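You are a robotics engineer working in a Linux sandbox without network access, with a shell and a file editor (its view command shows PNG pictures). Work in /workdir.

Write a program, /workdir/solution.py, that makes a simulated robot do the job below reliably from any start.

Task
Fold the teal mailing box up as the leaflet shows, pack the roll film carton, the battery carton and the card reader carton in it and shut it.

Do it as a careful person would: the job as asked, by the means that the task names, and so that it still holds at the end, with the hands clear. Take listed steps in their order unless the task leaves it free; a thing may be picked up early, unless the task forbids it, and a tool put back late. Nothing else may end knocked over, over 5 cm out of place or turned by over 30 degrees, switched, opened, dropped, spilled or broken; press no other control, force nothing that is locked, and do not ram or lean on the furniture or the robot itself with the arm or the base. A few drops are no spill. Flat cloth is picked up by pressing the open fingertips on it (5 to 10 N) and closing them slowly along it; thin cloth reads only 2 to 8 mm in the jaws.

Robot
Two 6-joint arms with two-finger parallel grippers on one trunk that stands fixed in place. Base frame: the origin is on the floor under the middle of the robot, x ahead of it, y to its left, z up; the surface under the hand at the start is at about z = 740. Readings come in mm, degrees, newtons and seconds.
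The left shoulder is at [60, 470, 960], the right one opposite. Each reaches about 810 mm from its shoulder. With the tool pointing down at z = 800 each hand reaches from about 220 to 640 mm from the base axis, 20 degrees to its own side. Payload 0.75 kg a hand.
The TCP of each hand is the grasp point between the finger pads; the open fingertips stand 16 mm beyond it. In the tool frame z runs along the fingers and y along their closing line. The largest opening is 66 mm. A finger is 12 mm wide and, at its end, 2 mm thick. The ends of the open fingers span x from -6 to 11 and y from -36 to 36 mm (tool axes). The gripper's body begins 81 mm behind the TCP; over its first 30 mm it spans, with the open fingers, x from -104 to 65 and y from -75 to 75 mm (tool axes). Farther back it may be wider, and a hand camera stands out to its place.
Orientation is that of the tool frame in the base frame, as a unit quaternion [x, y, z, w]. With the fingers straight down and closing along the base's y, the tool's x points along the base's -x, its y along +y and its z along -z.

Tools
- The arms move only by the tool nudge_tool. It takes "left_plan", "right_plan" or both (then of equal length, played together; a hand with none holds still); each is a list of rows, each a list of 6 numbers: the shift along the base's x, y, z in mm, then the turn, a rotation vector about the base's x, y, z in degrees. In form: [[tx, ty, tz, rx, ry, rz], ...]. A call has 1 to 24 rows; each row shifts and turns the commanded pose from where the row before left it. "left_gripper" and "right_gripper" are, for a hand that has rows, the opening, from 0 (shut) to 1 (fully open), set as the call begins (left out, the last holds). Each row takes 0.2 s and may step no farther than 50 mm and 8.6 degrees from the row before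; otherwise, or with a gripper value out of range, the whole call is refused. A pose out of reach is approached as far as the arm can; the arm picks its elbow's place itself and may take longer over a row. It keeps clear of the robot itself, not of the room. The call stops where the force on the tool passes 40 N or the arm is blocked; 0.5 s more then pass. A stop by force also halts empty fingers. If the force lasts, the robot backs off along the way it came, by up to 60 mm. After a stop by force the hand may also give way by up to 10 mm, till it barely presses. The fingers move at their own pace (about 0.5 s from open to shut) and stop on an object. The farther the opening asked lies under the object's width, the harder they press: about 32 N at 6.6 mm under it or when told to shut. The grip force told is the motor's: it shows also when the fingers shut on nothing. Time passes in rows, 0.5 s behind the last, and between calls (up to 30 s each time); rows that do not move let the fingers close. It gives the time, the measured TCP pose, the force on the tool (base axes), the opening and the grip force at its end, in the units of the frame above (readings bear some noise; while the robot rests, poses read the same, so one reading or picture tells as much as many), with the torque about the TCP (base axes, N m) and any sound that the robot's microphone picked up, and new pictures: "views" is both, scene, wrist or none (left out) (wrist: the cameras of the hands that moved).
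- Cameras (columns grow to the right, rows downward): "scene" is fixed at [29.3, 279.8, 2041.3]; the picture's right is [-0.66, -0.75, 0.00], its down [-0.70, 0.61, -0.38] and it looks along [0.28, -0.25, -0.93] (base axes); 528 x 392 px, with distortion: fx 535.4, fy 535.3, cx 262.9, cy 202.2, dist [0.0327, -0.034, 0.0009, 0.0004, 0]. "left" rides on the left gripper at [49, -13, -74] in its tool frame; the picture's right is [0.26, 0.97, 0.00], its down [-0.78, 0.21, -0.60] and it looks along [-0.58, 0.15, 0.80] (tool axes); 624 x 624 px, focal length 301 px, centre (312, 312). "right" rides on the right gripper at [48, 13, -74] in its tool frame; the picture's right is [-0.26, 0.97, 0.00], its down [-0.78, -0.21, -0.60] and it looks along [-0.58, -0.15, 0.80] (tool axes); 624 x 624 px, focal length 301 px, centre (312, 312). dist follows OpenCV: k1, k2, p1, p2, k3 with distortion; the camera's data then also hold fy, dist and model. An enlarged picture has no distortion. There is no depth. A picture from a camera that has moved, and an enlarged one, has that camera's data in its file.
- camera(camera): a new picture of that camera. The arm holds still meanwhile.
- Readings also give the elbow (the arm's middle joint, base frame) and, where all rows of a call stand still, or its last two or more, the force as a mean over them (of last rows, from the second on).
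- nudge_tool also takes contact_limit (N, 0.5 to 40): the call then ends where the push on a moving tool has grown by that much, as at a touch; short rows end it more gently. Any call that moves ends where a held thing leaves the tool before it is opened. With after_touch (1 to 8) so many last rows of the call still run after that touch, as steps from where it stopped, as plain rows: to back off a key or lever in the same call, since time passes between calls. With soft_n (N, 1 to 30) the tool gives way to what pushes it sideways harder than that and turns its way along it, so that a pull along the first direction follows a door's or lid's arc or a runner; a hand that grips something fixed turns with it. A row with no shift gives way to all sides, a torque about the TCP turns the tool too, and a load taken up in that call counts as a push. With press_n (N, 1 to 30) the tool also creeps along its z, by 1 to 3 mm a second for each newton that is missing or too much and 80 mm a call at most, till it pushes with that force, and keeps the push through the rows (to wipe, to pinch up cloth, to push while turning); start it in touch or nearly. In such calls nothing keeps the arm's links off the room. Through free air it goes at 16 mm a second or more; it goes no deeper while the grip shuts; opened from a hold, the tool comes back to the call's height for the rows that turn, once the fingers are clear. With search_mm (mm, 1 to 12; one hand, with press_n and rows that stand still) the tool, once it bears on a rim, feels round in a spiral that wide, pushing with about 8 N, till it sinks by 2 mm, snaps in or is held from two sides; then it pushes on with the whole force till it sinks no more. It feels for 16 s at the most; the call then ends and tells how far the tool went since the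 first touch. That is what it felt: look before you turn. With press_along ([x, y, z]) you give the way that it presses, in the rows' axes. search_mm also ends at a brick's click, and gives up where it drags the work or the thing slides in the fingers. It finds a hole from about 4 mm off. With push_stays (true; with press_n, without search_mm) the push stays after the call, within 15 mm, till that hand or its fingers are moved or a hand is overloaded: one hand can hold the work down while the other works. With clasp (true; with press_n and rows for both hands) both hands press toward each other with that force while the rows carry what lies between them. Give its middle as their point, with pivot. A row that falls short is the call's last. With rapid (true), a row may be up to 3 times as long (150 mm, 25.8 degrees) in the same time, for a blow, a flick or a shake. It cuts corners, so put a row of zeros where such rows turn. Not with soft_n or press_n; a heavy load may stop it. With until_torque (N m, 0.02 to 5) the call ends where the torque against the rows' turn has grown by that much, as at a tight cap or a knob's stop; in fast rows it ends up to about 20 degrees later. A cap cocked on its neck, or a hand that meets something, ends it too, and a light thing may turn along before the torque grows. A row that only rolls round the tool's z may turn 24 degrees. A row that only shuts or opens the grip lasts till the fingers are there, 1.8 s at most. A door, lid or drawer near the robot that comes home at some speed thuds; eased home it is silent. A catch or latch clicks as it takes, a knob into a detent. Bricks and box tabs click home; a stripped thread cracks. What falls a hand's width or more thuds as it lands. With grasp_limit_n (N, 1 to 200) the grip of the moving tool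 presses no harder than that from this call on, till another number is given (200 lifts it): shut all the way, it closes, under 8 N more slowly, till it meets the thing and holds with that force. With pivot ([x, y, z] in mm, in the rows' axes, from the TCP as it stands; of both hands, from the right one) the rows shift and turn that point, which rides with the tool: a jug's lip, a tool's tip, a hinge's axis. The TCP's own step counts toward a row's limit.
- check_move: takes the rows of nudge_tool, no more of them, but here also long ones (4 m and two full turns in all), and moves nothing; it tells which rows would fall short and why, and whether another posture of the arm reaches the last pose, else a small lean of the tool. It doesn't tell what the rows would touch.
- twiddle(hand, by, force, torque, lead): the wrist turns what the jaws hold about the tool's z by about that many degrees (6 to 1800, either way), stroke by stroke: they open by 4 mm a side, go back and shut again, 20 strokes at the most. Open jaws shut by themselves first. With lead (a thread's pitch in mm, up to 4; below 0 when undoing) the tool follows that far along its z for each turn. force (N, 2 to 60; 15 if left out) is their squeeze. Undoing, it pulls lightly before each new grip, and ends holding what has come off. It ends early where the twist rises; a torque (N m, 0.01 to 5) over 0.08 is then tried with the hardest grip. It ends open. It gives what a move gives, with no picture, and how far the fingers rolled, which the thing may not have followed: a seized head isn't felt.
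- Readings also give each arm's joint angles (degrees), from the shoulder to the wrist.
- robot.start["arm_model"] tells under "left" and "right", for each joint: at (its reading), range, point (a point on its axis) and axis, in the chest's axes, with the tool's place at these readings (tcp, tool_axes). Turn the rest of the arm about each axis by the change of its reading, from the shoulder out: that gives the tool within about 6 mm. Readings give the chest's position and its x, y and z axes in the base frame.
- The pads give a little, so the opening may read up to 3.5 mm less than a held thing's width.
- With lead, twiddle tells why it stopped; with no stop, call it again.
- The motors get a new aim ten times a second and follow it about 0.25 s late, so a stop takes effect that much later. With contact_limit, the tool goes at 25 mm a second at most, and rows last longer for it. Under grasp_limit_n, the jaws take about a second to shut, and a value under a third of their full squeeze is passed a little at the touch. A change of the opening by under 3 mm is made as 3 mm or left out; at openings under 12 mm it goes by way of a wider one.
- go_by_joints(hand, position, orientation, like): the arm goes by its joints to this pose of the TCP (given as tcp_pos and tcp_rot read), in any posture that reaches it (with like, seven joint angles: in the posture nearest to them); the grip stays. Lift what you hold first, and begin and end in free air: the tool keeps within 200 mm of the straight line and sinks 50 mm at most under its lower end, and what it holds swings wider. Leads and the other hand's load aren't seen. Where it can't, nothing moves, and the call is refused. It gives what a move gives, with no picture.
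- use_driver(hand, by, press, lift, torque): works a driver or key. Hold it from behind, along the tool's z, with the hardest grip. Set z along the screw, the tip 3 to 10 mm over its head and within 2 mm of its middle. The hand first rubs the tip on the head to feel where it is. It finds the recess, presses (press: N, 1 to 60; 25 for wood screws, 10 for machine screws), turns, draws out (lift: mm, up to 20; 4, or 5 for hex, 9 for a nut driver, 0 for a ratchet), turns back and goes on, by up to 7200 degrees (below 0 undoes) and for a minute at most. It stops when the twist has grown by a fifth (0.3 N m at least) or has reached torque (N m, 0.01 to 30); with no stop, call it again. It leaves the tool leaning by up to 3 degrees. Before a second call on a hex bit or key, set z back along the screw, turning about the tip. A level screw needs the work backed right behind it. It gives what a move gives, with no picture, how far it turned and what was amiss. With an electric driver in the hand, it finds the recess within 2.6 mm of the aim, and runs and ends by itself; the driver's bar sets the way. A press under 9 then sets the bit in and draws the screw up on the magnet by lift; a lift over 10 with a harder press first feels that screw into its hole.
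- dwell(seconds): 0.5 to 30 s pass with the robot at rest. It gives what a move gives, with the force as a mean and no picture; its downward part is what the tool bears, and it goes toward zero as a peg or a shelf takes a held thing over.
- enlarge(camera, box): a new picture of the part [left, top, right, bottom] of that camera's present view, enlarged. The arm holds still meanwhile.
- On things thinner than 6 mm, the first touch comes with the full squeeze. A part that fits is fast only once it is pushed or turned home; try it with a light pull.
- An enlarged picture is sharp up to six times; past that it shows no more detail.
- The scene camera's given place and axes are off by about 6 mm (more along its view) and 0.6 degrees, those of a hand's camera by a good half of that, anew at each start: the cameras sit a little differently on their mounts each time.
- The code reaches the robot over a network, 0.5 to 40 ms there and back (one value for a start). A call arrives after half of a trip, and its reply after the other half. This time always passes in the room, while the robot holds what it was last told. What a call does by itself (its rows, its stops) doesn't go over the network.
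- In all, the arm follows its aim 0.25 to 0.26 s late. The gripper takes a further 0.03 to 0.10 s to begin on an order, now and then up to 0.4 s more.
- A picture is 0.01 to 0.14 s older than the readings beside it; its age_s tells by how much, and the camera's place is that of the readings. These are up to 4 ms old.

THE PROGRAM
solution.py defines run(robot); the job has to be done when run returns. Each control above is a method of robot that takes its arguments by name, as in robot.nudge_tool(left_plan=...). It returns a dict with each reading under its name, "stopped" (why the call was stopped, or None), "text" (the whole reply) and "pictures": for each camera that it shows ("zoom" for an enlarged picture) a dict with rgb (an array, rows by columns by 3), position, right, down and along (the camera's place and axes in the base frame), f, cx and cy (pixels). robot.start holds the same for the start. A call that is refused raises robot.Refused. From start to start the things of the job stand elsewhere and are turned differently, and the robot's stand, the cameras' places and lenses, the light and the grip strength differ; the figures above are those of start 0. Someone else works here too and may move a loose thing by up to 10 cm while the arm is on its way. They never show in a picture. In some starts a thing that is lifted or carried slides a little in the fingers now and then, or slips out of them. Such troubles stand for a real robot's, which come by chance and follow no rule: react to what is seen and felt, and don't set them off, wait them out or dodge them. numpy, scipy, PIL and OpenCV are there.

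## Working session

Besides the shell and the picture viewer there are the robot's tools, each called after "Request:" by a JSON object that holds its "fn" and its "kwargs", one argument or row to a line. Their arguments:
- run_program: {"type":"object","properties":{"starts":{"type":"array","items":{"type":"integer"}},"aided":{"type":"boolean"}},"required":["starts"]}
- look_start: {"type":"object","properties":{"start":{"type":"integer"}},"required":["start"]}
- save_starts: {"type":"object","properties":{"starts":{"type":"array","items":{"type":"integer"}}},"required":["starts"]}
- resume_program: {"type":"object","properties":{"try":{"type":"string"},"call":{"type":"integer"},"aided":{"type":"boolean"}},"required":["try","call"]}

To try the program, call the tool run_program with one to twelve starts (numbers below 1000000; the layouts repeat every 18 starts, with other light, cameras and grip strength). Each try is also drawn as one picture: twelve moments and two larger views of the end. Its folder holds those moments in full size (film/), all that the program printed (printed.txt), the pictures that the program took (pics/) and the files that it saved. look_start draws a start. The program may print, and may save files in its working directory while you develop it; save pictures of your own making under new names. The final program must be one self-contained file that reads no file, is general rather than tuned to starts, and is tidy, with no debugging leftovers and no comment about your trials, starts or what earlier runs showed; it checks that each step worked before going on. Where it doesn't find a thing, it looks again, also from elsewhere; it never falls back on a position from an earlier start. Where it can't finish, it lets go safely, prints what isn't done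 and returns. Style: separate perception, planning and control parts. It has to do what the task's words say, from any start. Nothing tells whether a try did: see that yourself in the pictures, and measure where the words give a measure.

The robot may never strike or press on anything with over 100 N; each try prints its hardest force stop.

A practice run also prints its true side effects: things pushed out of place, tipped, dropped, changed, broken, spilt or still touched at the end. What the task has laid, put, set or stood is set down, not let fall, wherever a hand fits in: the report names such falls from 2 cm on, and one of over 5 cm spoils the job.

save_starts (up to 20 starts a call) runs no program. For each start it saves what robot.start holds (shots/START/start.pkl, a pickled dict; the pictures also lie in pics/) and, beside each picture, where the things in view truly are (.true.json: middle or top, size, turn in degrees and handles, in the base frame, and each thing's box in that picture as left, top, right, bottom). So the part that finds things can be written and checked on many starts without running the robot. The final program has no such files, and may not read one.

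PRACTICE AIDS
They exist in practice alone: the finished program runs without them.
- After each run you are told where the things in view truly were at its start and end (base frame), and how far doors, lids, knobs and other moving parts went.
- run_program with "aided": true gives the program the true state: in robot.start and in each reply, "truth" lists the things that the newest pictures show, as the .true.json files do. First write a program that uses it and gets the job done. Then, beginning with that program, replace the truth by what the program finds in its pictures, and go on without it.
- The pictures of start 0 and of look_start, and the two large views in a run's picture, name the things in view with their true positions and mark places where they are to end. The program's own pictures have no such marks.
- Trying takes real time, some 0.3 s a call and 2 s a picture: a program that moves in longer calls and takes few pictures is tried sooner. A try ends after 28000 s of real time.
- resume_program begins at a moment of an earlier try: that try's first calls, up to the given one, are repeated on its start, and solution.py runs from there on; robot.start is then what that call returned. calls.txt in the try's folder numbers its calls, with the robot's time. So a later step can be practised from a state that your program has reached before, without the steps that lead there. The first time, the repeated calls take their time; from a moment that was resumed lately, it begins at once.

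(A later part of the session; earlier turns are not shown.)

```bash
cd /workdir && cat dev/g_eyes.py
```

```text
class World:
    """What is known of the box: its pose, its creases' angles, which of them have been bent, and the cartons in it
    (in its frame). `far` tells how far ahead the table is known to be free."""

    def __init__(self):
        self.box, self.far = flat_pose(0, 0, 0, TABLE_Z), Room.FAR
        self.angles, self.creased, self.packed = dict.fromkeys(CREASES, 0.0), set(), {}

    def expect(self, **angles):
        self.angles.update(angles)
        self.creased.update(angles)

    def corners(self, margin=0.0):
        points = np.concatenate([apply(self.box @ m, np.c_[PANELS[name][3], np.zeros(len(PANELS[name][3]))])
                                 for name, m in panel_poses(self.angles).items()])
        return np.concatenate([points + margin * vec(x, y, 0) for x in (-1, 1) for y in (-1, 1)])

    def room(self):
        return Room(self.box, self.angles, self.far, [carton.seen_from(self.box) for carton in self.packed.values()])


class Eyes:
    """Takes pictures and keeps the knowledge of the world up to date."""

    def __init__(self, rig, hands, world):
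        self.rig, self.hands, self.world, self.arms = rig, hands, world, rig.arms
        self.scene, self.doubted = Picture(rig.robot.start["pictures"]["scene"]).told_pose, None

    def scene_view(self, points):
        return self.rig.close_up(self.scene, points), self.scene

    def hand_view(self, hand):
        arm = self.arms[hand]
        return self.rig.picture(hand), arm.model.camera(arm.readings)

    def view_from_above(self, hand, point, height):
        self.hands.withdraw()
        self.hands.travel(hand, overlook(self.arms[hand], point, height), 66)
        return self.hand_view(hand)

    def sight_blank(self, hand):
        """Views the flat blank from many postures of one arm."""
        arm, box = self.arms[hand], self.world.box
        errors, sightings = np.eye(4), []
        for q in survey_postures(arm, box):
            self.rig.play({hand: arm.swing(q)}, {hand: 66}, rest=2, views="wrist")
            guess = arm.model.camera(arm.readings)
            fit = Fit(Picture(self.rig.reply["pictures"][hand]), guess @ errors, box, {},
                      spread_of(camera=(8, 4))).run((40, 30, 16, 8, 4))
            if fit.share() > 0.7:
                errors = inverse(guess) @ fit.state()[0]
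                sightings.append((hand, arm.readings, inverse(box) @ fit.state()[0], fit.spread()[:6, :6]))
        self.rig.play({hand: arm.swing(self.hands.parked[hand])})
        return sightings

    def survey(self):
        """Finds the flat blank and, with it as a target, how the arms and the cameras truly stand."""
        world = self.world
        for hand in HANDS:
            self.rig.jump(hand, self.hands.parked[hand])
        for attempt in range(4):
            view = (self.rig.picture("scene"), self.scene) if attempt < 2 else \
                self.view_from_above(HANDS[attempt % 2], vec(400, 100, TABLE_Z), 300)
            world.box = search_box(*view, [world.angles], TABLE_Z, range(0, 360, 4))[1]
            self.hands.withdraw()
            picture, _ = self.scene_view(world.corners(25))
            spread = spread_of(camera=(6, 0.6), box=(6, 2))
            overview = Fit(picture, self.scene, world.box, {}, spread).run((24, 12, 6, 4))
            if overview.share() < 0.6:
                continue
            camera, world.box, _ = overview.state()
            sightings = [self.sight_blank(hand) for hand in HANDS]
            if min(map(len, sightings)) < 4 or astray(self.scene_view(world.corners(25))[0], *overview.state()) > 0.15:
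                continue
            models, box = calibrate(sum(sightings, []), world.box)
            for hand, arm in self.arms.items():
                arm.model = models[hand]
            guess, world.box = box @ inverse(world.box) @ camera, box
            self.scene = Fit(picture, guess, box, {}, spread_of(camera=(6, 0.6))).run((6, 4)).state()[0]
            world.far = max(world.far, world.corners()[:, 0].max() - 30)
            return
        raise Trouble("the flat blank isn't found")

    def fits(self, doubtful):
        """Fits of the box, each from a wider search or from another place than the one before."""
        world = self.world
        shapes, yaws = [world.angles], yaw_of(world.box) + np.arange(-60, 61, 4)
        if "back" in world.creased:
            shapes += [{**world.angles, **guess, "flap": 53.0} for guess in COVER_GUESSES]
            yaws = yaw_of(world.box) + np.arange(-24, 25, 6)

        def searched(view):
            return search_box(*view, shapes, world.box[2, 3], yaws)[::-1]

        def fitted(view, sureness, box, angles):
            return best_fit(*view, sureness, box, angles, world.creased, doubtful)

        yield fitted(self.scene_view(world.corners(30)), (0.1, 0.01), world.box, world.angles)
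        world.box, world.angles = searched((self.rig.picture("scene"), self.scene))
        yield fitted(self.scene_view(world.corners(30)), (0.1, 0.01), world.box, world.angles)
        for hand in HANDS:
            with suppress(Trouble):
                view = self.view_from_above(hand, world.corners().mean(0) * (1, 1, 0) + TABLE_Z * EZ, 290)
                yield fitted(view, (0.5, 0.15), *searched(view))

    def look(self, *doubtful):
        """Finds how the box stands now; the doubtful creases may stand at any angle."""
        self.hands.withdraw()
        world, best = self.world, (-np.inf, None)
        for fit in self.fits(doubtful):
            best = max(best, (fit.share() - 2 * astray(fit.picture, *fit.state()), fit), key=lambda entry: entry[0])
            if best[0] > 0.45:
                break
        if best[0] < 0.1:
            raise Trouble("the box isn't seen clearly")
        _, box, world.angles = best[1].state()
        world.box = flat_pose(*box[:2, 3], yaw_of(box), world.box[2, 3])

    def confirm(self):
        """Makes sure that the box still lies where it was seen. If the same doubt has just been settled by a look
        with the hands away, it came from the hands in the picture."""
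        world, doubted, self.doubted = self.world, self.doubted, None
        if doubted is not None and np.abs(doubted - world.corners()).max() < 5:
            return
        if astray(*self.scene_view(world.corners(30)), world.box, world.angles) > 0.3:
            self.doubted = world.corners()
            raise Trouble("the box has been moved")

    def find(self, name, anyhow, shunned):
        """Finds a carton on the table; `anyhow` if it may have fallen, even into the box. It isn't at the shunned
        places."""
        box, table = self.world.box, self.world.box[2, 3]
        low, high = vec(210, -480), vec(690, 260 if anyhow else 80)
        found = []
        for point in (None, (400, -300, table), (540, -200, table), (380, -80, table)):
            view = self.scene_view(block(*zip(low, high), (table, table), 200)) if point is None else \
                self.view_from_above("right", vec(*point), 240)
            carton = find_carton(*view, name, low, high, table + BOARD, anyhow, shunned)
            if is_over_base(apply(inverse(box), carton.place[:3, 3])):
                middle = carton.place[:2, 3]
                carton = find_carton(*view, name, middle - 20, middle + 20, table + CARD, anyhow)
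            found.append(carton)
            if carton.clearness > CLEAR:
                break
        return max(found, key=lambda carton: carton.clearness)

    def find_below(self, hand, carton, least=0.4):
        """The carton as the hand's camera sees it near where it is expected; None if it doesn't show."""
        middle, level = carton.place[:2, 3], carton.place[2, 3]
        seen = find_carton(*self.hand_view(hand), carton.name, middle - 45, middle + 45, level,
                           turned_over=carton.size[2] != CARTONS[carton.name][2])
        return seen if seen.clearness > least else None

    def find_in_hand(self, hand, carton, grip):
        """The tool's pose in the frame of the carton that it holds, which may have slid along the fingers."""
        picture, _ = self.hand_view(hand)
        camera = grip @ self.arms[hand].model.mount
        colour = carton_colour(picture, carton.name, picture.f / np.linalg.norm(camera[:3, 3]))
        seen = max((fit_carton(picture, camera, colour, carton.name, carton.size, 0.0, vec(x, 0, 0))
                    for x in (-10, 0, 10)), key=lambda seen: seen.clearness)
        sure = seen.clearness > 0.4 and abs(seen.place[0, 3]) < 20
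        return pose((-seen.place[0, 3], 0, 0)) @ grip if sure else grip
```

```bash
cd /workdir && cat dev/k_job.py
```

```text
# ----------------------------------------------------------------------------------------------------------------------
# The job
# ----------------------------------------------------------------------------------------------------------------------

WORDS = dict(sideL="left side wall", sideR="right side wall", earFL="left front ear", earFR="right front ear",
             earBL="left back ear", earBR="right back ear", wingL="left wing", wingR="right wing", flap="lid flap")


class Job:
    """The steps of the job, and their order. A step is tried once for each of the detours, with the box that far
    (x, y, yaw) from its usual place."""

    DETOURS = ((0, 0, 0), (0, 0, 0), (6, -10, -4), (-5, 8, 4), (0, 0, 0), (0, -15, 0))

    def __init__(self, robot):
        self.rig, self.world = Rig(robot), World()
        self.hands = Hands(self.rig, self.world)
        self.eyes = Eyes(self.rig, self.hands, self.world)
        self.arms = self.rig.arms
        self.tries, self.passed, self.lifted, self.shunned, self.repeat = Counter(), set(), set(), [], 0

    def steps(self):
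        """Each step: its name, by how much (degrees or mm) it isn't done, where the box has to lie for it
        (x, y, yaw), what does it, and the creases or the carton that this works on."""
        a = self.world.angles

        def fold(name, least, station, action, verb="folding"):
            return f"{verb} the {WORDS[name]}", least - a[name], station, action, (name,)

        def from_flat(name, least, station):
            flat = name not in self.lifted and a[name] < min(least - 10, 55)
            yield f"lifting the {WORDS[name]}", np.inf if flat else 0, station, self.lift_edge, (name,)
            yield fold(name, least, station, self.fold_up)

        if not is_locked(a):
            far, near, front = (395, 155, 7), (315, 172, 0), (320, 110, -10)
            yield from from_flat("sideR", 50, (308, 155, 7))
            yield from from_flat("sideL", 50, far)
            for side, station in (("L", far), ("R", near)):
                yield fold("earF" + side, 64, station, self.fold_ear)
                yield fold("earB" + side, 60, station, self.fold_ear)
                yield fold("side" + side, 65, station, self.stand_side, "standing")
            end = on_inner_wall(*(a[name] for name in FRONT), WIDTHS["inner"])[0]
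            yield "lifting the inner wall", 14 - end[2], near, self.lift_edge, FRONT[::-1]
            yield "creasing the inner wall", 40 - a["top"] - a["inner"], front, self.crease_inner, FRONT
            yield "raising the front wall", 18 - a["front"], front, self.raise_front, FRONT
            yield "locking the inner wall", np.inf, front, self.roll_front, FRONT
        station = 330, 43, 0
        if a["back"] < 12:
            yield from from_flat("wingR", 87, (335, 50, 10))
            yield from from_flat("wingL", 87, (345, 60, -20))
            yield from from_flat("flap", 45, station)
            yield fold("earBR", 87, station, self.fold_ear, "squaring")
            yield fold("earBL", 87, station, self.fold_ear, "squaring")
        yield "raising the back wall", 18 - a["back"], station, self.raise_lid, ("back", "lid")
        for name in CARTONS:
            yield f"packing the {name} carton", 0 if name in self.world.packed else np.inf, station, self.pack, (name,)
        yield "shutting the lid", 0 if is_shut(a) else np.inf, station, self.shut, COVER
        yield "pressing the front wall home", 1, station, self.press_home, ()

    def open_steps(self):
        """The steps that aren't done. One that has been tried may fall a little short, and one that has been left
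        behind is taken up again only if it has come far undone."""
        def leeway(what):
            return 15 if what in self.passed else 3 * min(self.tries[what], 3)

        return [step for step in self.steps() if step[1] > leeway(step[0])]

    def work(self):
        self.eyes.survey()
        while steps := self.open_steps():
            what, _, station, action, things = steps[0]
            self.passed.update(takewhile(lambda name: name != what, (step[0] for step in self.steps())))
            self.passed.discard(what)
            if self.tries[what] >= len(self.DETOURS):
                return
            if not is_tucked(self.world.angles):
                station = np.add(station, self.DETOURS[self.tries[what]])
                self.bring(flat_pose(*station, self.world.box[2, 3]), self.tries[what] > 0)
            self.repeat = self.tries[what]
            self.tries[what] += 1
            self.attempt(what, action, *things)

    def attempt(self, what, action, *things):
        """Does one thing and looks what has come of it."""
        creases = [thing for thing in things if isinstance(thing, str) and thing in CREASES]
        went_through = self.guarded(what, action, *things)
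        if not any(self.guarded("looking at the box", self.eyes.look, *creases) for _ in range(3)):
            raise Trouble("it isn't known how the box stands")
        return went_through

    def guarded(self, what, action, *things):
        """Whether an action goes through. If it doesn't, the hands are freed."""
        try:
            action(*things)
        except (Trouble, self.rig.robot.Refused) as trouble:
            print(f"While {what}: {trouble}")
            with suppress(Trouble):
                self.hands.let_go(*HANDS)
            return False
        return True

    def bring(self, station, exactly):
        """Slides the box to where a step needs it, in shorter goes if that fails."""
        world, share = self.world, 1.0
        for _ in range(10):
            shift = inverse(world.box) @ station
            if max(np.linalg.norm(shift[:2, 3]) / 12, abs(yaw_of(shift)) / 6) < (0.6 if exactly else 1) or share < 0.2:
                return
            goal = blend(world.box, next_stage(world.box, station), share)
            slid = self.attempt("sliding the box", self.tow if is_locked(world.angles) else self.drag, goal)
            share = 1.0 if slid else share / 2

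    def hold(self, hand, stroke, first=True):
        self.hands.reach(hand, stroke)
        if first:
            self.eyes.confirm()
        self.hands.perform(hand, stroke)
        self.hands.press_harder(hand)

    def drag(self, goal):
        """Slides the card over the table under the fingertips of both hands, if both can get at it."""
        world, hands, stages = self.world, self.hands, stages_between(self.world.box, goal)
        room = world.room()
        worth, *strokes = best_pair(*(rated(arm, drags(arm, stages, room), np.eye(4), room)
                                      for arm in self.arms.values()))
        if worth == -np.inf:
            return self.tow(goal)
        strokes = dict(zip(HANDS, strokes))
        for hand, stroke in strokes.items():
            hands.reach(hand, stroke.seen_from(inverse(world.box)))
        self.eyes.confirm()
        for run in ("press", "slide"):
            paths = {hand: self.arms[hand].line(stroke.marks(np.eye(4), run)) for hand, stroke in strokes.items()}
            self.rig.play(paths, rest=1)
        world.box = goal
        hands.settle(*HANDS, within=3.0)
        hands.rise(*HANDS)

    def tow(self, goal):
        """Slides the box over the table by one of its walls."""
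        world, hands, stages = self.world, self.hands, stages_between(self.world.box, goal)
        hand, stroke = hands.team(
            lambda arm: (stroke.seen_from(inverse(world.box)) for stroke in tows(arm, stages, world.angles)))
        hands.reach(hand, stroke)
        self.eyes.confirm()
        hands.perform(hand, stroke, "grip", grasp_limit_n=14)
        hands.perform(hand, stroke, "slide", rest=1)
        hands.perform(hand, stroke, "ease", grasp_limit_n=200)
        world.box = goal

    def held_down(self, strokes, spots):
        """Lets one hand press the card on the table at one of the spots and brings the other to the start of one
        of its strokes. Gives that hand and stroke."""
        hand, stroke, holding = self.hands.team(strokes, self.hands.holding(spots))
        self.hold(other(hand), holding)
        self.hands.reach(hand, stroke)
        return hand, stroke

    def fold_over(self, hand, stroke, **resting):
        """Presses a crease, lets it spring back and lifts both hands off."""
        self.world.creased.update(resting)
        self.hands.perform(hand, stroke, "fold", rest=1)
        self.hands.perform(hand, stroke, "ease")
        self.world.expect(**resting)
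        self.hands.rise(*HANDS)

    def lift_edge(self, name, *others):
        hands = self.hands
        hand, stroke = hands.team(lambda arm: levers(name))
        hands.reach(hand, stroke)
        self.eyes.confirm()
        self.world.creased.update((name, *others))
        hands.perform(hand, stroke, "shove", rest=1)
        self.world.box = pose(hands.lag(hand) * (1, 1, 0)) @ self.world.box
        hands.perform(hand, stroke, "press")
        hands.perform(hand, stroke, "pinch", grasp_limit_n=9)
        hands.perform(hand, stroke, "lift", grasp_limit_n=(15, 18, 12)[self.repeat % 3])
        slipped = self.arms[hand].opening < 10
        hands.perform(hand, stroke, "ease")
        hands.perform(hand, stroke, "back", grasp_limit_n=200)
        if slipped:
            raise Trouble("the edge has slipped out of the fingers")
        self.lifted.add(name)
        self.world.expect(**{name: 18.0})
        hands.rise(hand)

    def fold_up(self, name):
        if name[:4] == "side":
            deepest, rests, spots = 150, 68, [(0, -45), (30 if name == "sideL" else -30, 45), (0, 45)]
        else:
            deepest, rests, spots = *((108, 52) if name == "flap" else (172, 92)), [(0, 40), (0, 20), (0, 0)]
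        hand, stroke = self.held_down(lambda arm: folds(self.world.angles, name, deepest), spots)
        if self.repeat:
            self.lifted.discard(name)
        self.fold_over(hand, stroke, **{name: rests})

    def fold_ear(self, name):
        world, end = self.world, -1 if name[3] == "F" else 1
        spots = [(0, -end * 45), (0, -end * 100), (0, end * 100), (0, end * 150)]
        if is_locked(world.angles):
            spots = list(product((0, -35, 35), (0, -20)))
        hand, stroke = self.held_down(lambda arm: ear_pushes(arm, world.box, world.angles, name), spots)
        self.fold_over(hand, stroke, **{name: 92.0 if is_locked(world.angles) else 72.0})

    def stand_side(self, name):
        world = self.world
        hand, stroke = self.held_down(lambda arm: side_pushes(arm, world.box, world.angles, name),
                                      [(0, 100), (0, -100), (0, 160), (0, -150)])
        self.fold_over(hand, stroke, **{name: 68.0})

    def crease_inner(self, *_):
        hand, stroke = self.held_down(lambda arm: inner_creasings(self.world.angles), [(0, 20), (0, 35), (0, 100)])
        self.hands.perform(hand, stroke, "press")
        self.fold_over(hand, stroke, front=3.0, top=10.0, inner=42.0)

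    def raise_front(self, *_):
        hand, stroke = self.held_down(lambda arm: front_lifts(self.world.angles), [(0, -10), (0, 5), (0, 20), (0, 35)])
        self.hands.perform(hand, stroke)
        self.world.expect(front=27.0)
        self.hands.rise(*HANDS, by=30)

    def roll_front(self, *_):
        """One hand stands the front wall up and tips the inner wall over. The other presses the side walls upright,
        so that their ears get under it. Then the wall is rolled down and pinched. The lower the finger sinks in the
        tipping, the farther the front wall leans in, and the farther the finger has to step back."""
        world, hands, spots = self.world, self.hands, [(0, 30), (-15, 40), (0, 50)]
        hand, stroke, holding, *presses = hands.team(
            lambda arm: rolls(world.angles, 46), hands.holding(spots),
            *(lambda arm, name=name: ear_presses(world.angles, name) for name in ("earBL", "earBR")))
        helper = other(hand)
        self.hold(helper, holding)
        hands.reach(hand, stroke)
        hands.perform(hand, stroke, "tip", rest=1)
        if hands.lag(hand)[2] < -2:
            raise Trouble("the finger has slid over the inner wall")
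        eased = stroke.seen_from(pose(-np.clip(22 - 2 * hands.lag(hand)[2], 0, 10) * EY))
        hands.move(hand, eased.marks(world.box, "tip")[-1], rest=1)
        world.expect(front=85.0, top=8.0, inner=75.0, earFL=105.0, earFR=105.0)
        try:
            self.trap_ears(hand, eased, presses)
            holdings = holds(self.arms[helper], world.box, spots + [(0, 100)])
            self.hold(helper, hands.beside(helper, holdings, stroke, "roll", "pinch"), first=False)
            self.roll_down(hand, stroke)
            hands.rise(helper, by=30)
            self.seat_tabs(hand)
        except Trouble:
            self.unroll(hand, stroke)
            raise
        hands.rise(helper, by=30)
        hands.perform(hand, stroke, "ease")
        world.expect(**LOCKED)
        hands.rise(*HANDS)

    def trap_ears(self, hand, stroke, presses):
        """The other hand stands each side wall upright by its back ear, which takes its front ear under the inner
        wall."""
        hands, helper = self.hands, other(hand)
        hands.rise(helper, by=30)
        for press, side, run in zip(presses, "LR", ("square", "level")):
            hands.reach(helper, press)
            hands.perform(helper, press, "grip", "press")
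            hands.perform(hand, stroke, run, rest=1)
            hands.freeze(hand, -5 * EZ)
            hands.perform(helper, press, "ease")
            self.world.expect(**{"side" + side: 80.0, "earF" + side: 90.0})
            hands.rise(helper, by=30)

    def roll_down(self, hand, stroke):
        for mark, most in zip(stroke.marks(self.world.box, "roll"), (10, 17, 26, 30)):
            self.hands.move(hand, mark, openings={hand: mark.opening}, rest=1)
            if self.hands.lag(hand)[2] > most:
                raise Trouble("an ear is in the inner wall's way")
        self.hands.perform(hand, stroke, "pinch")
        self.world.expect(front=90.0, top=50.0, inner=115.0, sideL=88.0, sideR=88.0)

    def unroll(self, hand, stroke):
        """Lets the inner wall spring open again. The other hand stays if it holds the card down."""
        hands, helper = self.hands, other(hand)
        if hands.height(helper) > 12:
            hands.let_go(helper)
        else:
            hands.lean_on(helper, -19 * EZ)
            hands.press_harder(helper)
        hands.perform(hand, stroke, *["undo"] * (hands.height(hand) < 45), "back", grasp_limit_n=200)
        self.world.expect(front=53.0, top=6.0, inner=54.0, sideL=71.0, sideR=71.0, earFL=76.0, earFR=76.0)

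    def seat_tabs(self, hand):
        """With the double wall lightly pinched by one hand, both press it down till its tabs are in their slots."""
        hands, helper = self.hands, other(hand)
        press = hands.beside(helper, strip_presses())
        hands.lean_on(hand, -4 * EZ, rest=4, openings={hand: 0}, grasp_limit_n=14)
        self.hold(helper, press, first=False)
        hands.press_harder(helper, reading=34)
        for force, squeeze in ((8, 10), (16, 10), (25, 10), (15, 7)):
            hands.lean_on(hand, -force * EZ, rest=3, openings={hand: 0}, grasp_limit_n=squeeze)
        hands.lean_on(hand, NO_PUSH, openings={hand: 20}, grasp_limit_n=200)

    def raise_lid(self, *creases):
        hand, stroke = self.held_down(lambda arm: lid_lifts(self.world.angles), [(0, 20), (0, 0)])
        self.world.creased.update(creases)
        self.hands.perform(hand, stroke)
        self.world.expect(back=26.0)
        self.hands.rise(*HANDS, by=30)

    def plan_carry(self, carton):
        """The hand, its opening, its grip and the carton's place in the box, all in the base frame."""
        world, room = self.world, self.world.room()
        places = list(islice(packing_places(carton, world.packed.values()), 6))
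        for spare, place, hand in product((24, 10), places, HANDS[::-1]):
            opening = min(carton.size[1] + spare, 66)
            worth, *carry = best_carry(self.arms[hand], carton, opening, world.box @ place, room)
            if worth > -np.inf:
                return hand, opening, *carry
        raise Trouble("no hand can take the carton to the box")

    def hover_over(self, carton):
        """Brings a hand close over a carton. Gives the carton as seen from there and how it is to be carried."""
        for _ in range(4):
            hand, opening, grip, goal = self.plan_carry(carton)
            self.hands.travel(hand, pose(HOVER * EZ) @ carton.place @ grip, opening)
            for height in (HOVER, 42):
                self.hands.move(hand, Mark(pose(height * EZ) @ carton.place @ grip, speed=60), rest=1)
                seen = self.eyes.find_below(hand, carton)
                if seen is None:
                    self.shunned = self.shunned[-1:] + [carton.place[:2, 3]]
                    raise Trouble("the carton isn't where it was seen")
                shift = inverse(carton.place) @ seen.place
                carton = seen.seen_from(turn_about(seen.place[:3, 3], EZ * 180 * round(yaw_of(shift) / 180)))
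                if np.linalg.norm(shift[:2, 3]) > height / 7 or abs(wrap(yaw_of(shift), 180)) > 10:
                    break
            else:
                return carton, hand, grip, goal
        raise Trouble("the carton doesn't stay in one place")

    def pick(self, hand, carton, grip):
        """Feels for what the carton lies on, grips the carton and lifts it. Gives the tool's pose in its frame."""
        hands, arm, table = self.hands, self.arms[hand], self.world.box[2, 3]

        def lowest():
            return apply(arm.tool, finger_points(round(arm.opening)))[:, 2].min()

        def lower(level, speed):
            tool = carton.place @ grip
            tool[2, 3] += level - apply(tool, finger_points(round(arm.opening)))[:, 2].min()
            hands.move(hand, Mark(tool, speed=speed), rest=1)

        hands.move(hand, Mark(pose(38 * EZ) @ carton.place @ grip))
        support = np.inf
        for level, speed in ((6, 80), (1, 40), (-4, 40), (-9, 40), (-13, 40)):
            lower(table + BOARD + level, speed)
            support, before = lowest(), support
            if support > min(before - 2, table + BOARD + 17):
                break
        if support > table + BOARD + 12:
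            raise Trouble("a finger has landed on something")
        lower(support + 3, 60)
        self.rig.play({}, {hand: 0}, rest=4, grasp_limit_n=18)
        if abs(arm.opening - carton.size[1]) > 6:
            raise Trouble("the carton isn't in the fingers")
        held = inverse(pose((support - carton.place[2, 3]) * EZ) @ carton.place) @ arm.tool
        held[1, 3] = grip[1, 3]
        hands.move(hand, Mark(pose(25 * EZ) @ arm.aimed_tool, speed=80), carrying=True)
        return held

    def put(self, hand, carton, held, place):
        """Carries the carton to a place, sets it down there and lets go."""
        hands, arm = self.hands, self.arms[hand]
        above = pose(HOVER * EZ) @ place @ held
        self.rig.play({hand: route(arm, above, round(arm.opening), self.world.room(), None, lowest=95)}, carrying=True)
        held = self.eyes.find_in_hand(hand, carton, held)
        if arm.opening < carton.size[1] - 8:
            raise Trouble("the carton has slipped out")
        hands.move(hand, Mark(pose(15 * EZ) @ place @ held, speed=100), Mark(pose(5 * EZ) @ place @ held, speed=40),
                   rest=1, carrying=True)
        hands.settle(hand, within=1.5, carrying=True)
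        hands.move(hand, Mark(place @ held, arm.push - 2 * EZ, 30), rest=1, carrying=True)
        self.rig.play({}, {hand: carton.size[1] + 9}, rest=2, grasp_limit_n=200)
        hands.move(hand, Mark(pose(25 * EZ) @ place @ held, speed=80), Mark(above, speed=100))

    def carry(self, carton):
        """Takes a carton to its place in the box, or else back to where it was. Gives it as it is then seen."""
        carton, hand, grip, goal = self.hover_over(carton)
        held = self.pick(hand, carton, grip)
        try:
            self.put(hand, carton, held, goal)
        except Trouble:
            if self.arms[hand].opening > carton.size[1] - 8 and self.arms[hand].pinching:
                self.put(hand, carton, held, carton.place)
            raise
        return self.eyes.find_below(hand, Carton(carton.name, goal, carton.size, 1.0), 0.3)

    def pack(self, name):
        """A carton that already lies well in the box is left there only if it couldn't be set down anew."""
        world = self.world
        carton = self.eyes.find(name, self.repeat > 0, self.shunned)
        if not (self.repeat > 1 and carton.clearness > CLEAR and is_packed(carton.seen_from(inverse(world.box)))):
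            carton = self.carry(carton)
        if carton is None or not is_packed(carton.seen_from(inverse(world.box))):
            raise Trouble("the carton doesn't lie where it was to go")
        world.packed[name] = carton.seen_from(inverse(world.box))
        self.shunned = []

    def shut(self, *creases):
        world, hands = self.world, self.hands
        world.creased.update(creases)
        if is_tucked(world.angles):
            hand, stroke = hands.team(lambda arm: lid_presses(world.angles))
            hands.reach(hand, stroke)
            self.eyes.confirm()
            hands.perform(hand, stroke, "press", rest=1)
            hands.sink(hand)
            hands.perform(hand, stroke, "ease")
        else:
            self.tuck()
        world.expect(**SHUT)
        hands.rise(*HANDS, by=40)
        hands.withdraw()
        self.rig.call("dwell", seconds=5)

    def tuck(self):
        """One hand tips the lid over. The other takes it from there, tucks the flap in and lays the lid level."""
        world, hands = self.world, self.hands
        helper, push, stroke = hands.team(lambda arm: lid_pushes(world.angles), lambda arm: flap_pushes(world.angles))
        hand = other(helper)
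        hands.reach(hand, stroke)
        self.eyes.confirm()
        hands.perform(hand, stroke, "press")
        hands.reach(helper, push)
        hands.perform(helper, push, "lift", "fold")
        hands.perform(hand, stroke, "take", rest=1)
        hands.perform(helper, push, "prop", "brace")
        for run in ("fold", "tuck", "shut"):
            hands.perform(hand, stroke, run, rest=1)
        caught = hands.height(hand) > 73
        if not caught:
            hands.sink(hand)
        hands.perform(hand, stroke, "ease")
        hands.perform(helper, push, "ease")
        if caught:
            world.expect(back=47.0, lid=39.0, flap=60.0)
            raise Trouble("the flap has caught on the front wall")

    def press_home(self):
        """Presses once more on the double front wall, which rises a little in its slots as time goes by."""
        hands = self.hands
        hand, stroke = hands.team(lambda arm: strip_presses((-20, 20), -66))
        self.hold(hand, stroke)
        hands.press_harder(hand, reading=34)
        hands.lean_on(hand, self.arms[hand].push @ self.world.box[:3, :3], rest=6)
        hands.rise(hand)


def run(robot):
    job = Job(robot)
    try:
        job.work()
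    except Exception as trouble:
        print("Stopped:", trouble)
        with suppress(Trouble, robot.Refused):
            job.hands.let_go(*HANDS)
            job.hands.withdraw()
    left = [step[0] for step in job.open_steps()]
    print("Not done: " + ", ".join(left) if left else "The box is folded, packed and shut.")
```

```bash
cd /workdir && cat dev/j_hands.py dev/z_dev.py; cat dry.py
```

```text
def other(hand):
    return HANDS[1 - HANDS.index(hand)]


class Hands:
    """Chooses strokes for the two hands and moves the hands along them."""

    def __init__(self, rig, world):
        self.rig, self.world, self.arms = rig, world, rig.arms
        eye = vec(*rig.robot.start["pictures"]["scene"]["position"])
        self.parked = {hand: parking(arm, eye) for hand, arm in self.arms.items()}

    def team(self, work, *helps):
        """The working hand, its stroke, and the other hand's stroke for each of its jobs. Each argument gives
        the strokes that an arm has to choose from."""
        best, box, room = (-np.inf,), self.world.box, self.world.room()
        for hand, arm in self.arms.items():
            helper = self.arms[other(hand)]
            choices = rated(arm, work(arm), box, room)
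            if choices:
                worth, *strokes = best_team(choices, *(rated(helper, job(helper), box, room) for job in helps))
                best = max(best, (worth, hand, *strokes), key=lambda choice: choice[0])
        if best[0] == -np.inf:
            raise Trouble("the hands find no way to share the work")
        return best[1:]

    def beside(self, hand, strokes, busy=Stroke(0), *runs):
        """The best of these strokes for one hand while the other stays where it is or goes on with its stroke."""
        partner, box = self.arms[other(hand)], self.world.box
        tools = [partner.tool] + [mark.tool for mark in busy.marks(box, *runs)]
        staying = ENOUGH, Stroke(0), swept(tools, round(partner.opening))
        stroke = best_pair([staying], rated(self.arms[hand], strokes, box, self.world.room()))[2]
        if stroke is None:
            raise Trouble(f"there is no room for the {hand} hand")
        return stroke

    def height(self, hand):
        """How high the fingertips are over the table."""
        return float(apply(self.arms[hand].tool, (3, 0, 16))[2] - self.world.box[2, 3])

    def lag(self, hand):
        """How far the hand is from where it is aimed."""
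        return (self.arms[hand].tool - self.arms[hand].aimed_tool)[:3, 3]

    def holding(self, spots):
        return lambda arm: holds(arm, self.world.box, spots)

    def travel(self, hand, tool, opening):
        arm = self.arms[hand]
        if arm.adrift:
            self.rig.jump(hand, arm.aim)
        self.rig.play({hand: route(arm, tool, opening, self.world.room(), self.arms[other(hand)])}, {hand: opening})

    def reach(self, hand, stroke):
        """Brings a hand through free air to where a stroke begins."""
        self.travel(hand, stroke.marks(self.world.box)[0].tool, stroke.opening)

    def move(self, hand, *marks, **options):
        self.rig.play({hand: self.arms[hand].line(marks)}, **options)

    def perform(self, hand, stroke, *runs, **options):
        for opening, marks in groupby(stroke.marks(self.world.box, *runs), lambda mark: mark.opening):
            self.move(hand, *marks, openings=None if opening is None else {hand: opening}, **options)

    def lean_on(self, hand, force, rest=2, **options):
        """The hand stays where it is aimed and pushes with this force, given in the box's frame."""
        self.move(hand, Mark(self.arms[hand].aimed_tool, self.world.box[:3, :3] @ force), rest=rest, **options)

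    def freeze(self, hand, force):
        """The hand stays where it has got to and pushes with this force."""
        self.arms[hand].freeze(force)
        self.rig.play({hand: []})

    def press_harder(self, hand, by=8.0, reading=30.0):
        """Presses down harder, but only till the force reads so much: the robot stops at 40 N."""
        arm = self.arms[hand]
        self.move(hand, Mark(arm.aimed_tool, arm.push - np.clip(reading - arm.force, 0, by) * EZ))

    def settle(self, *hands, within=2.0, **options):
        """Pushes against the joints' friction till the hands are, seen from above, where they are aimed."""
        for _ in range(3):
            lags = {hand: self.lag(hand) * (1, 1, 0) for hand in hands}
            if max(map(np.linalg.norm, lags.values())) < within:
                return
            self.rig.play({hand: [(self.arms[hand].aim, self.arms[hand].push - np.clip(0.7 * lag, -6, 6))]
                           for hand, lag in lags.items()}, rest=1, **options)

    def sink(self, hand):
        """Presses harder, little by little, till the hand is down where it is aimed."""
        arm = self.arms[hand]
        for _ in range(7):
            if self.lag(hand)[2] < 1:
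                return
            self.rig.play({hand: [(arm.aim, arm.push - min(1 + 0.6 * self.lag(hand)[2], 3) * EZ)]}, rest=1)

    def rise(self, *hands, by=50):
        """Stops pushing and lifts the hands; an arm that is stretched far draws in as it rises."""
        paths = {}
        for hand in hands:
            arm = self.arms[hand]
            here = arm.aimed_tool
            here[:2, 3] = arm.tool[:2, 3]
            inward = unit(arm.kin.shoulder - here[:3, 3]) * (1, 1, 0)
            tops = [pose(by * (EZ + share * inward)) @ here for share in (0, 0.3, 0.8)]
            top = next((top for top in tops if arm.kin.margin(arm.kin.solve(top, arm.aim)) > 2), here)
            paths[hand] = arm.line([Mark(here), Mark(top)])
        self.rig.play(paths)

    def let_go(self, *hands):
        """Frees the hands from whatever they pinch or press."""
        openings = {hand: self.arms[hand].opening + 22 for hand in hands if self.arms[hand].pinching}
        if openings:
            self.rig.play({}, openings, rest=2, grasp_limit_n=200)
        self.rise(*hands, by=60)

    def withdraw(self):
        """Takes both hands away to their own sides."""
        paths = {}
        for hand, arm in self.arms.items():
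            if arm.adrift:
                self.rig.jump(hand, arm.aim)
            if np.abs(arm.aim - self.parked[hand]).max() > 3:
                paths[hand] = route(arm, arm.kin.forward(self.parked[hand]), 0, self.world.room(), None, forced=True)
        if paths:
            self.rig.play(paths)


import pickle,time,base64,os,traceback,builtins
np.set_printoptions(precision=1,suppress=True,linewidth=220)
LOG=open('log.txt','w'); CALLS=[]; JOB=[None]; BASE=[0]; TRUTH={}; T0=time.time()
def log(*a): builtins.print(*a,file=LOG,flush=True)
def print(*a): builtins.print(*a); log('PRINT',*a)
SHORT={'left side':'sideL','right side':'sideR','left front ear':'earFL','right front ear':'earFR','left back ear':'earBL','right back ear':'earBR','front wall':'front','wall top':'top','inner wall':'inner','back wall':'back','lid':'lid','lid flap':'flap','left lid wing':'wingL','right lid wing':'wingR'}
def truth(): return {t['name'].replace('teal mailing box','').strip():t for t in JOB[0].rig.reply.get('truth',[])}
def tstr():
    T=truth()
    s=('T '+' '.join('%.0f'%v for v in (*T['']['centre'][:2],T['']['yaw']))+(f"/{T['']['tilt']}" if T['']['tilt'] else '') if '' in T else 'T')
    return s+' '+' '.join(f"{SHORT[n]}={t['now']:.0f}" for n,t in sorted(T.items()) if n in SHORT and abs(t['now'])>1.5)
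def ncall(): return len(CALLS)+BASE[0]
def astr(a): return ' '.join(f'{k}={v:.0f}' for k,v in a.items() if abs(v)>2)
def tipstr(h):
    job=JOB[0]; a=job.arms[h]; B=job.world.box; p=apply(inverse(B)@a.tool,(3,0,16)); w=apply(inverse(B)@a.aimed_tool,(3,0,16))
    f=lambda v:' '.join('%.0f'%x for x in v)
    return f"{h[0].upper()}[{f(p)}] e[{f(p-w)}] F[{f(vec(*job.rig.reply[h+'_force'])@B[:3,:3])}] o{a.opening:.1f}"
TAG=['']; NOW=[0]
_call=Rig.call
def call(self,name,**kw):
    r=_call(self,name,**kw); NOW[0]=r.get('t',NOW[0])
    CALLS.append((name,kw,{k:(v if k!='pictures' else {c:{a:(b if a!='rgb' else cv2.imencode('.png',b)[1]) for a,b in p.items()} for c,p in v.items()}) for k,v in r.items()},{h:(a.sent,a.wanted,a.heading,a.model.errors) for h,a in self.arms.items()}))
    if name in('nudge_tool','go_by_joints','dwell') and not os.environ.get('DRY'):
        for l in r['text'].split('\n'):
            if not l.startswith(('stops so far','t:','left_','right_','chest','left joints','right joints')): log(f'  #{ncall()} !!',l[:160])
        if name=='nudge_tool' and TAG[0] not in('travel','withdraw','survey','rise'): log(f'  #{ncall()}',TAG[0],*[tipstr(h) for h in HANDS if h+'_plan' in kw],tstr())
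    return r
Rig.call=call
def tagged(cls,name,label=None):
    f=getattr(cls,name)
    def g(self,*a,**k):
        old=TAG[0]; TAG[0]=label(*a) if label else name
        try: return f(self,*a,**k)
        finally: TAG[0]=old
    setattr(cls,name,g)
for n in('travel','withdraw','rise','lean_on','press_harder','settle','freeze','sink'): tagged(Hands,n)
tagged(Eyes,'survey'); tagged(Hands,'perform',lambda h,s,*r:'+'.join(r or s.runs))
for n in('pick','put','drag','roll_front'): tagged(Job,n)
def after(owner,name,note):
    f=owner[name] if isinstance(owner,dict) else getattr(owner,name)
    def g(*a,**k):
        r=f(*a,**k); note(r,*a); return r
    owner.__setitem__(name,g) if isinstance(owner,dict) else setattr(owner,name,g)
def show(fit,*a):
    c,b,an=fit.state(); os.makedirs('fits',exist_ok=True)
    log(f'  #{ncall()} fit {fit.share():.2f} as {astray(fit.picture,c,b,an):.2f} box',b[:2,3],round(yaw_of(b),1),astr(an),'|',tstr())
    cv2.imwrite(f'fits/{ncall():03d}.jpg',draw_fit(fit)); pickle.dump((a[1:],CALLS[-1][2].get('pictures')),open(f'fits/{ncall():03d}.pkl','wb'))
def cstr(c,*a):
    if c is None: return log(f'  #{ncall()} carton None')
    t=truth().get(c.name+' carton'); log(f'  #{ncall()} carton',c.name,c.place[:3,3],round(yaw_of(c.place),1),c.size[1],'c%.2f'%c.clearness,'| T',t and (t['centre'],t['yaw'],t.get('tilt')))
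G=globals()
after(G,'best_fit',show); after(G,'find_carton',cstr); after(Eyes,'find_in_hand',lambda r,s,h,c,g:log('  in hand',r[:3,3]-g[:3,3],truth().get(c.name+' carton',{}).get('tilt')))
after(G,'best_team',lambda r,*a:log('  worth %.1f'%r[0]) if r[0]>-np.inf else None)
after(G,'calibrate',lambda r,s,b:log('  calib',len(s),r[1][:3,3],round(yaw_of(r[1]),1),tstr()))
after(G,'astray',lambda r,*a:log(f'  #{ncall()} astray %.2f'%r) if r>0.15 else None)
_attempt=Job.attempt
def attempt(self,what,action,*things):
    checkpoint(self,ncall()); log(f"== #{ncall()} t={NOW[0]:.0f} real={time.time()-T0:.0f}",what,self.tries[what],*[(t[:2,3],round(yaw_of(t))) for t in things if not isinstance(t,str)])
    if STOP and STOP(self,what): raise SystemExit
    return _attempt(self,what,action,*things)
Job.attempt=attempt; STOP=None
def checkpoint(job,name):
    os.makedirs('ck',exist_ok=True); w=dict(job.world.__dict__); w['packed']={k:c.__dict__ for k,c in w['packed'].items()}
    scene=dict(job.rig.robot.start['pictures']['scene']); scene['rgb']=np.zeros(scene['rgb'].shape[:2]+(0,),'u1')
    arms={h:{**{k:v for k,v in a.__dict__.items() if k not in('model','told')},'errors':a.model.errors} for h,a in job.arms.items()}
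    pickle.dump(dict(n=ncall(),world=w,arms=arms,scene=scene,cam=job.eyes.scene,tries=dict(job.tries),lifted=job.lifted,passed=job.passed,parked=job.hands.parked),open(f'ck/{name:03d}.pkl','wb'))
def restore(robot,blob):
    st=pickle.loads(base64.b64decode(blob)); BASE[0]=st['n']; robot.start.setdefault('pictures',{})['scene']=st['scene']
    job=Job.__new__(Job); job.rig=Rig.__new__(Rig); job.rig.robot=robot; job.arms=job.rig.arms={h:Arm(h) for h in HANDS}; job.rig.reply=robot.start
    job.world=World(); job.world.__dict__.update(st['world']); job.world.packed={k:Carton(**c) for k,c in job.world.packed.items()}
    job.hands=Hands(job.rig,job.world); job.hands.parked=st['parked']
    job.eyes=Eyes.__new__(Eyes); job.eyes.__dict__.update(rig=job.rig,hands=job.hands,world=job.world,arms=job.arms,scene=st['cam'],doubted=None,survey=lambda:None)
    job.tries=Counter({k:min(v,1) for k,v in st['tries'].items()} if KEEP else {}); job.shunned=[]; job.repeat=0; job.lifted=set(st.get('lifted',())); job.passed=set(st.get('passed',()))
    for h,a in st['arms'].items(): job.arms[h].model=ArmModel(h,a.pop('errors')); job.arms[h].__dict__.update(a)
    return job
KEEP=False
_run=run; _Job=Job
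def run(robot):
    job=JOB[0]=restore(robot,BLOB) if 'BLOB' in G else _Job(robot)
    G['Job']=lambda r:job
    try: main(job) if 'main' in G else _run(robot)
    except SystemExit: pass
    except Exception: log(traceback.format_exc()); builtins.print('CRASH')
    finally: pickle.dump(CALLS,open('log.pkl','wb')); log('end real s',round(time.time()-T0),'t',NOW[0],dict(job.tries))
# dry run of the whole job with a perfect robot and no pictures: python3 dry.py LAYOUT...
import os,sys,json,glob; os.environ['DRY']='1'
os.makedirs('/workdir/tmp/dry'+sys.argv[1],exist_ok=True); os.chdir('/workdir/tmp/dry'+sys.argv[1])
src=open('/workdir/solution.py').read()
for s in sys.argv[1:]:
    exec(src)
    st=pickle.load(open(f'/workdir/shots/{s}/start.pkl','rb'))
    TT={t['name']:t for t in json.load(open(glob.glob(f'/workdir/shots/{s}/pics/*scene.true.json')[0]))['things']}
    class R:
        start=st
        class Refused(Exception): pass
    N=[0]; T=[0]
    def _call(self,name,**kw):
        for h,a in self.arms.items():
            a.readings=a.wanted if a.wanted is not None else a.readings
            if h+'_gripper' in kw: a.opening=kw[h+'_gripper']*66 or W[0]
        N[0]+=1; T[0]+=0.5+0.2*len(kw.get('left_plan') or kw.get('right_plan') or []); self.reply=dict(stopped=None,text='',pictures={},t=T[0]); return self.reply
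    W=[50]
    def survey(self):
        for h in HANDS: self.rig.jump(h,self.hands.parked[h])
        t=TT['teal mailing box']; self.world.box=flat_pose(*t['centre'][:2],t['yaw'],740); self.world.far=max(490,self.world.corners()[:,0].max()-30)
    def find(self,n,*a):
        t=TT[n+' carton']; W[0]=CARTONS[n][1]; return Carton(n,flat_pose(*t['centre'][:2],t['yaw'],748),CARTONS[n],1)
    def look(self,*a): W[0]=50; self.hands.withdraw()
    Eyes.survey=survey; Eyes.look=look; Eyes.confirm=lambda s:None; Eyes.find=find; Eyes.find_below=lambda s,h,c,*a:c; Eyes.find_in_hand=lambda s,h,c,g:g
    exec(os.environ.get('PRE',''))
    run(R()); builtins.print(s,'calls',N[0],'sim s',round(T[0]),'real',round(time.time()-T0),' '.join(l.split()[1] if l.startswith('  worth') else '|'+l.split()[-2][:5] for l in open('log.txt') if l.startswith(('  worth','=='))))
```

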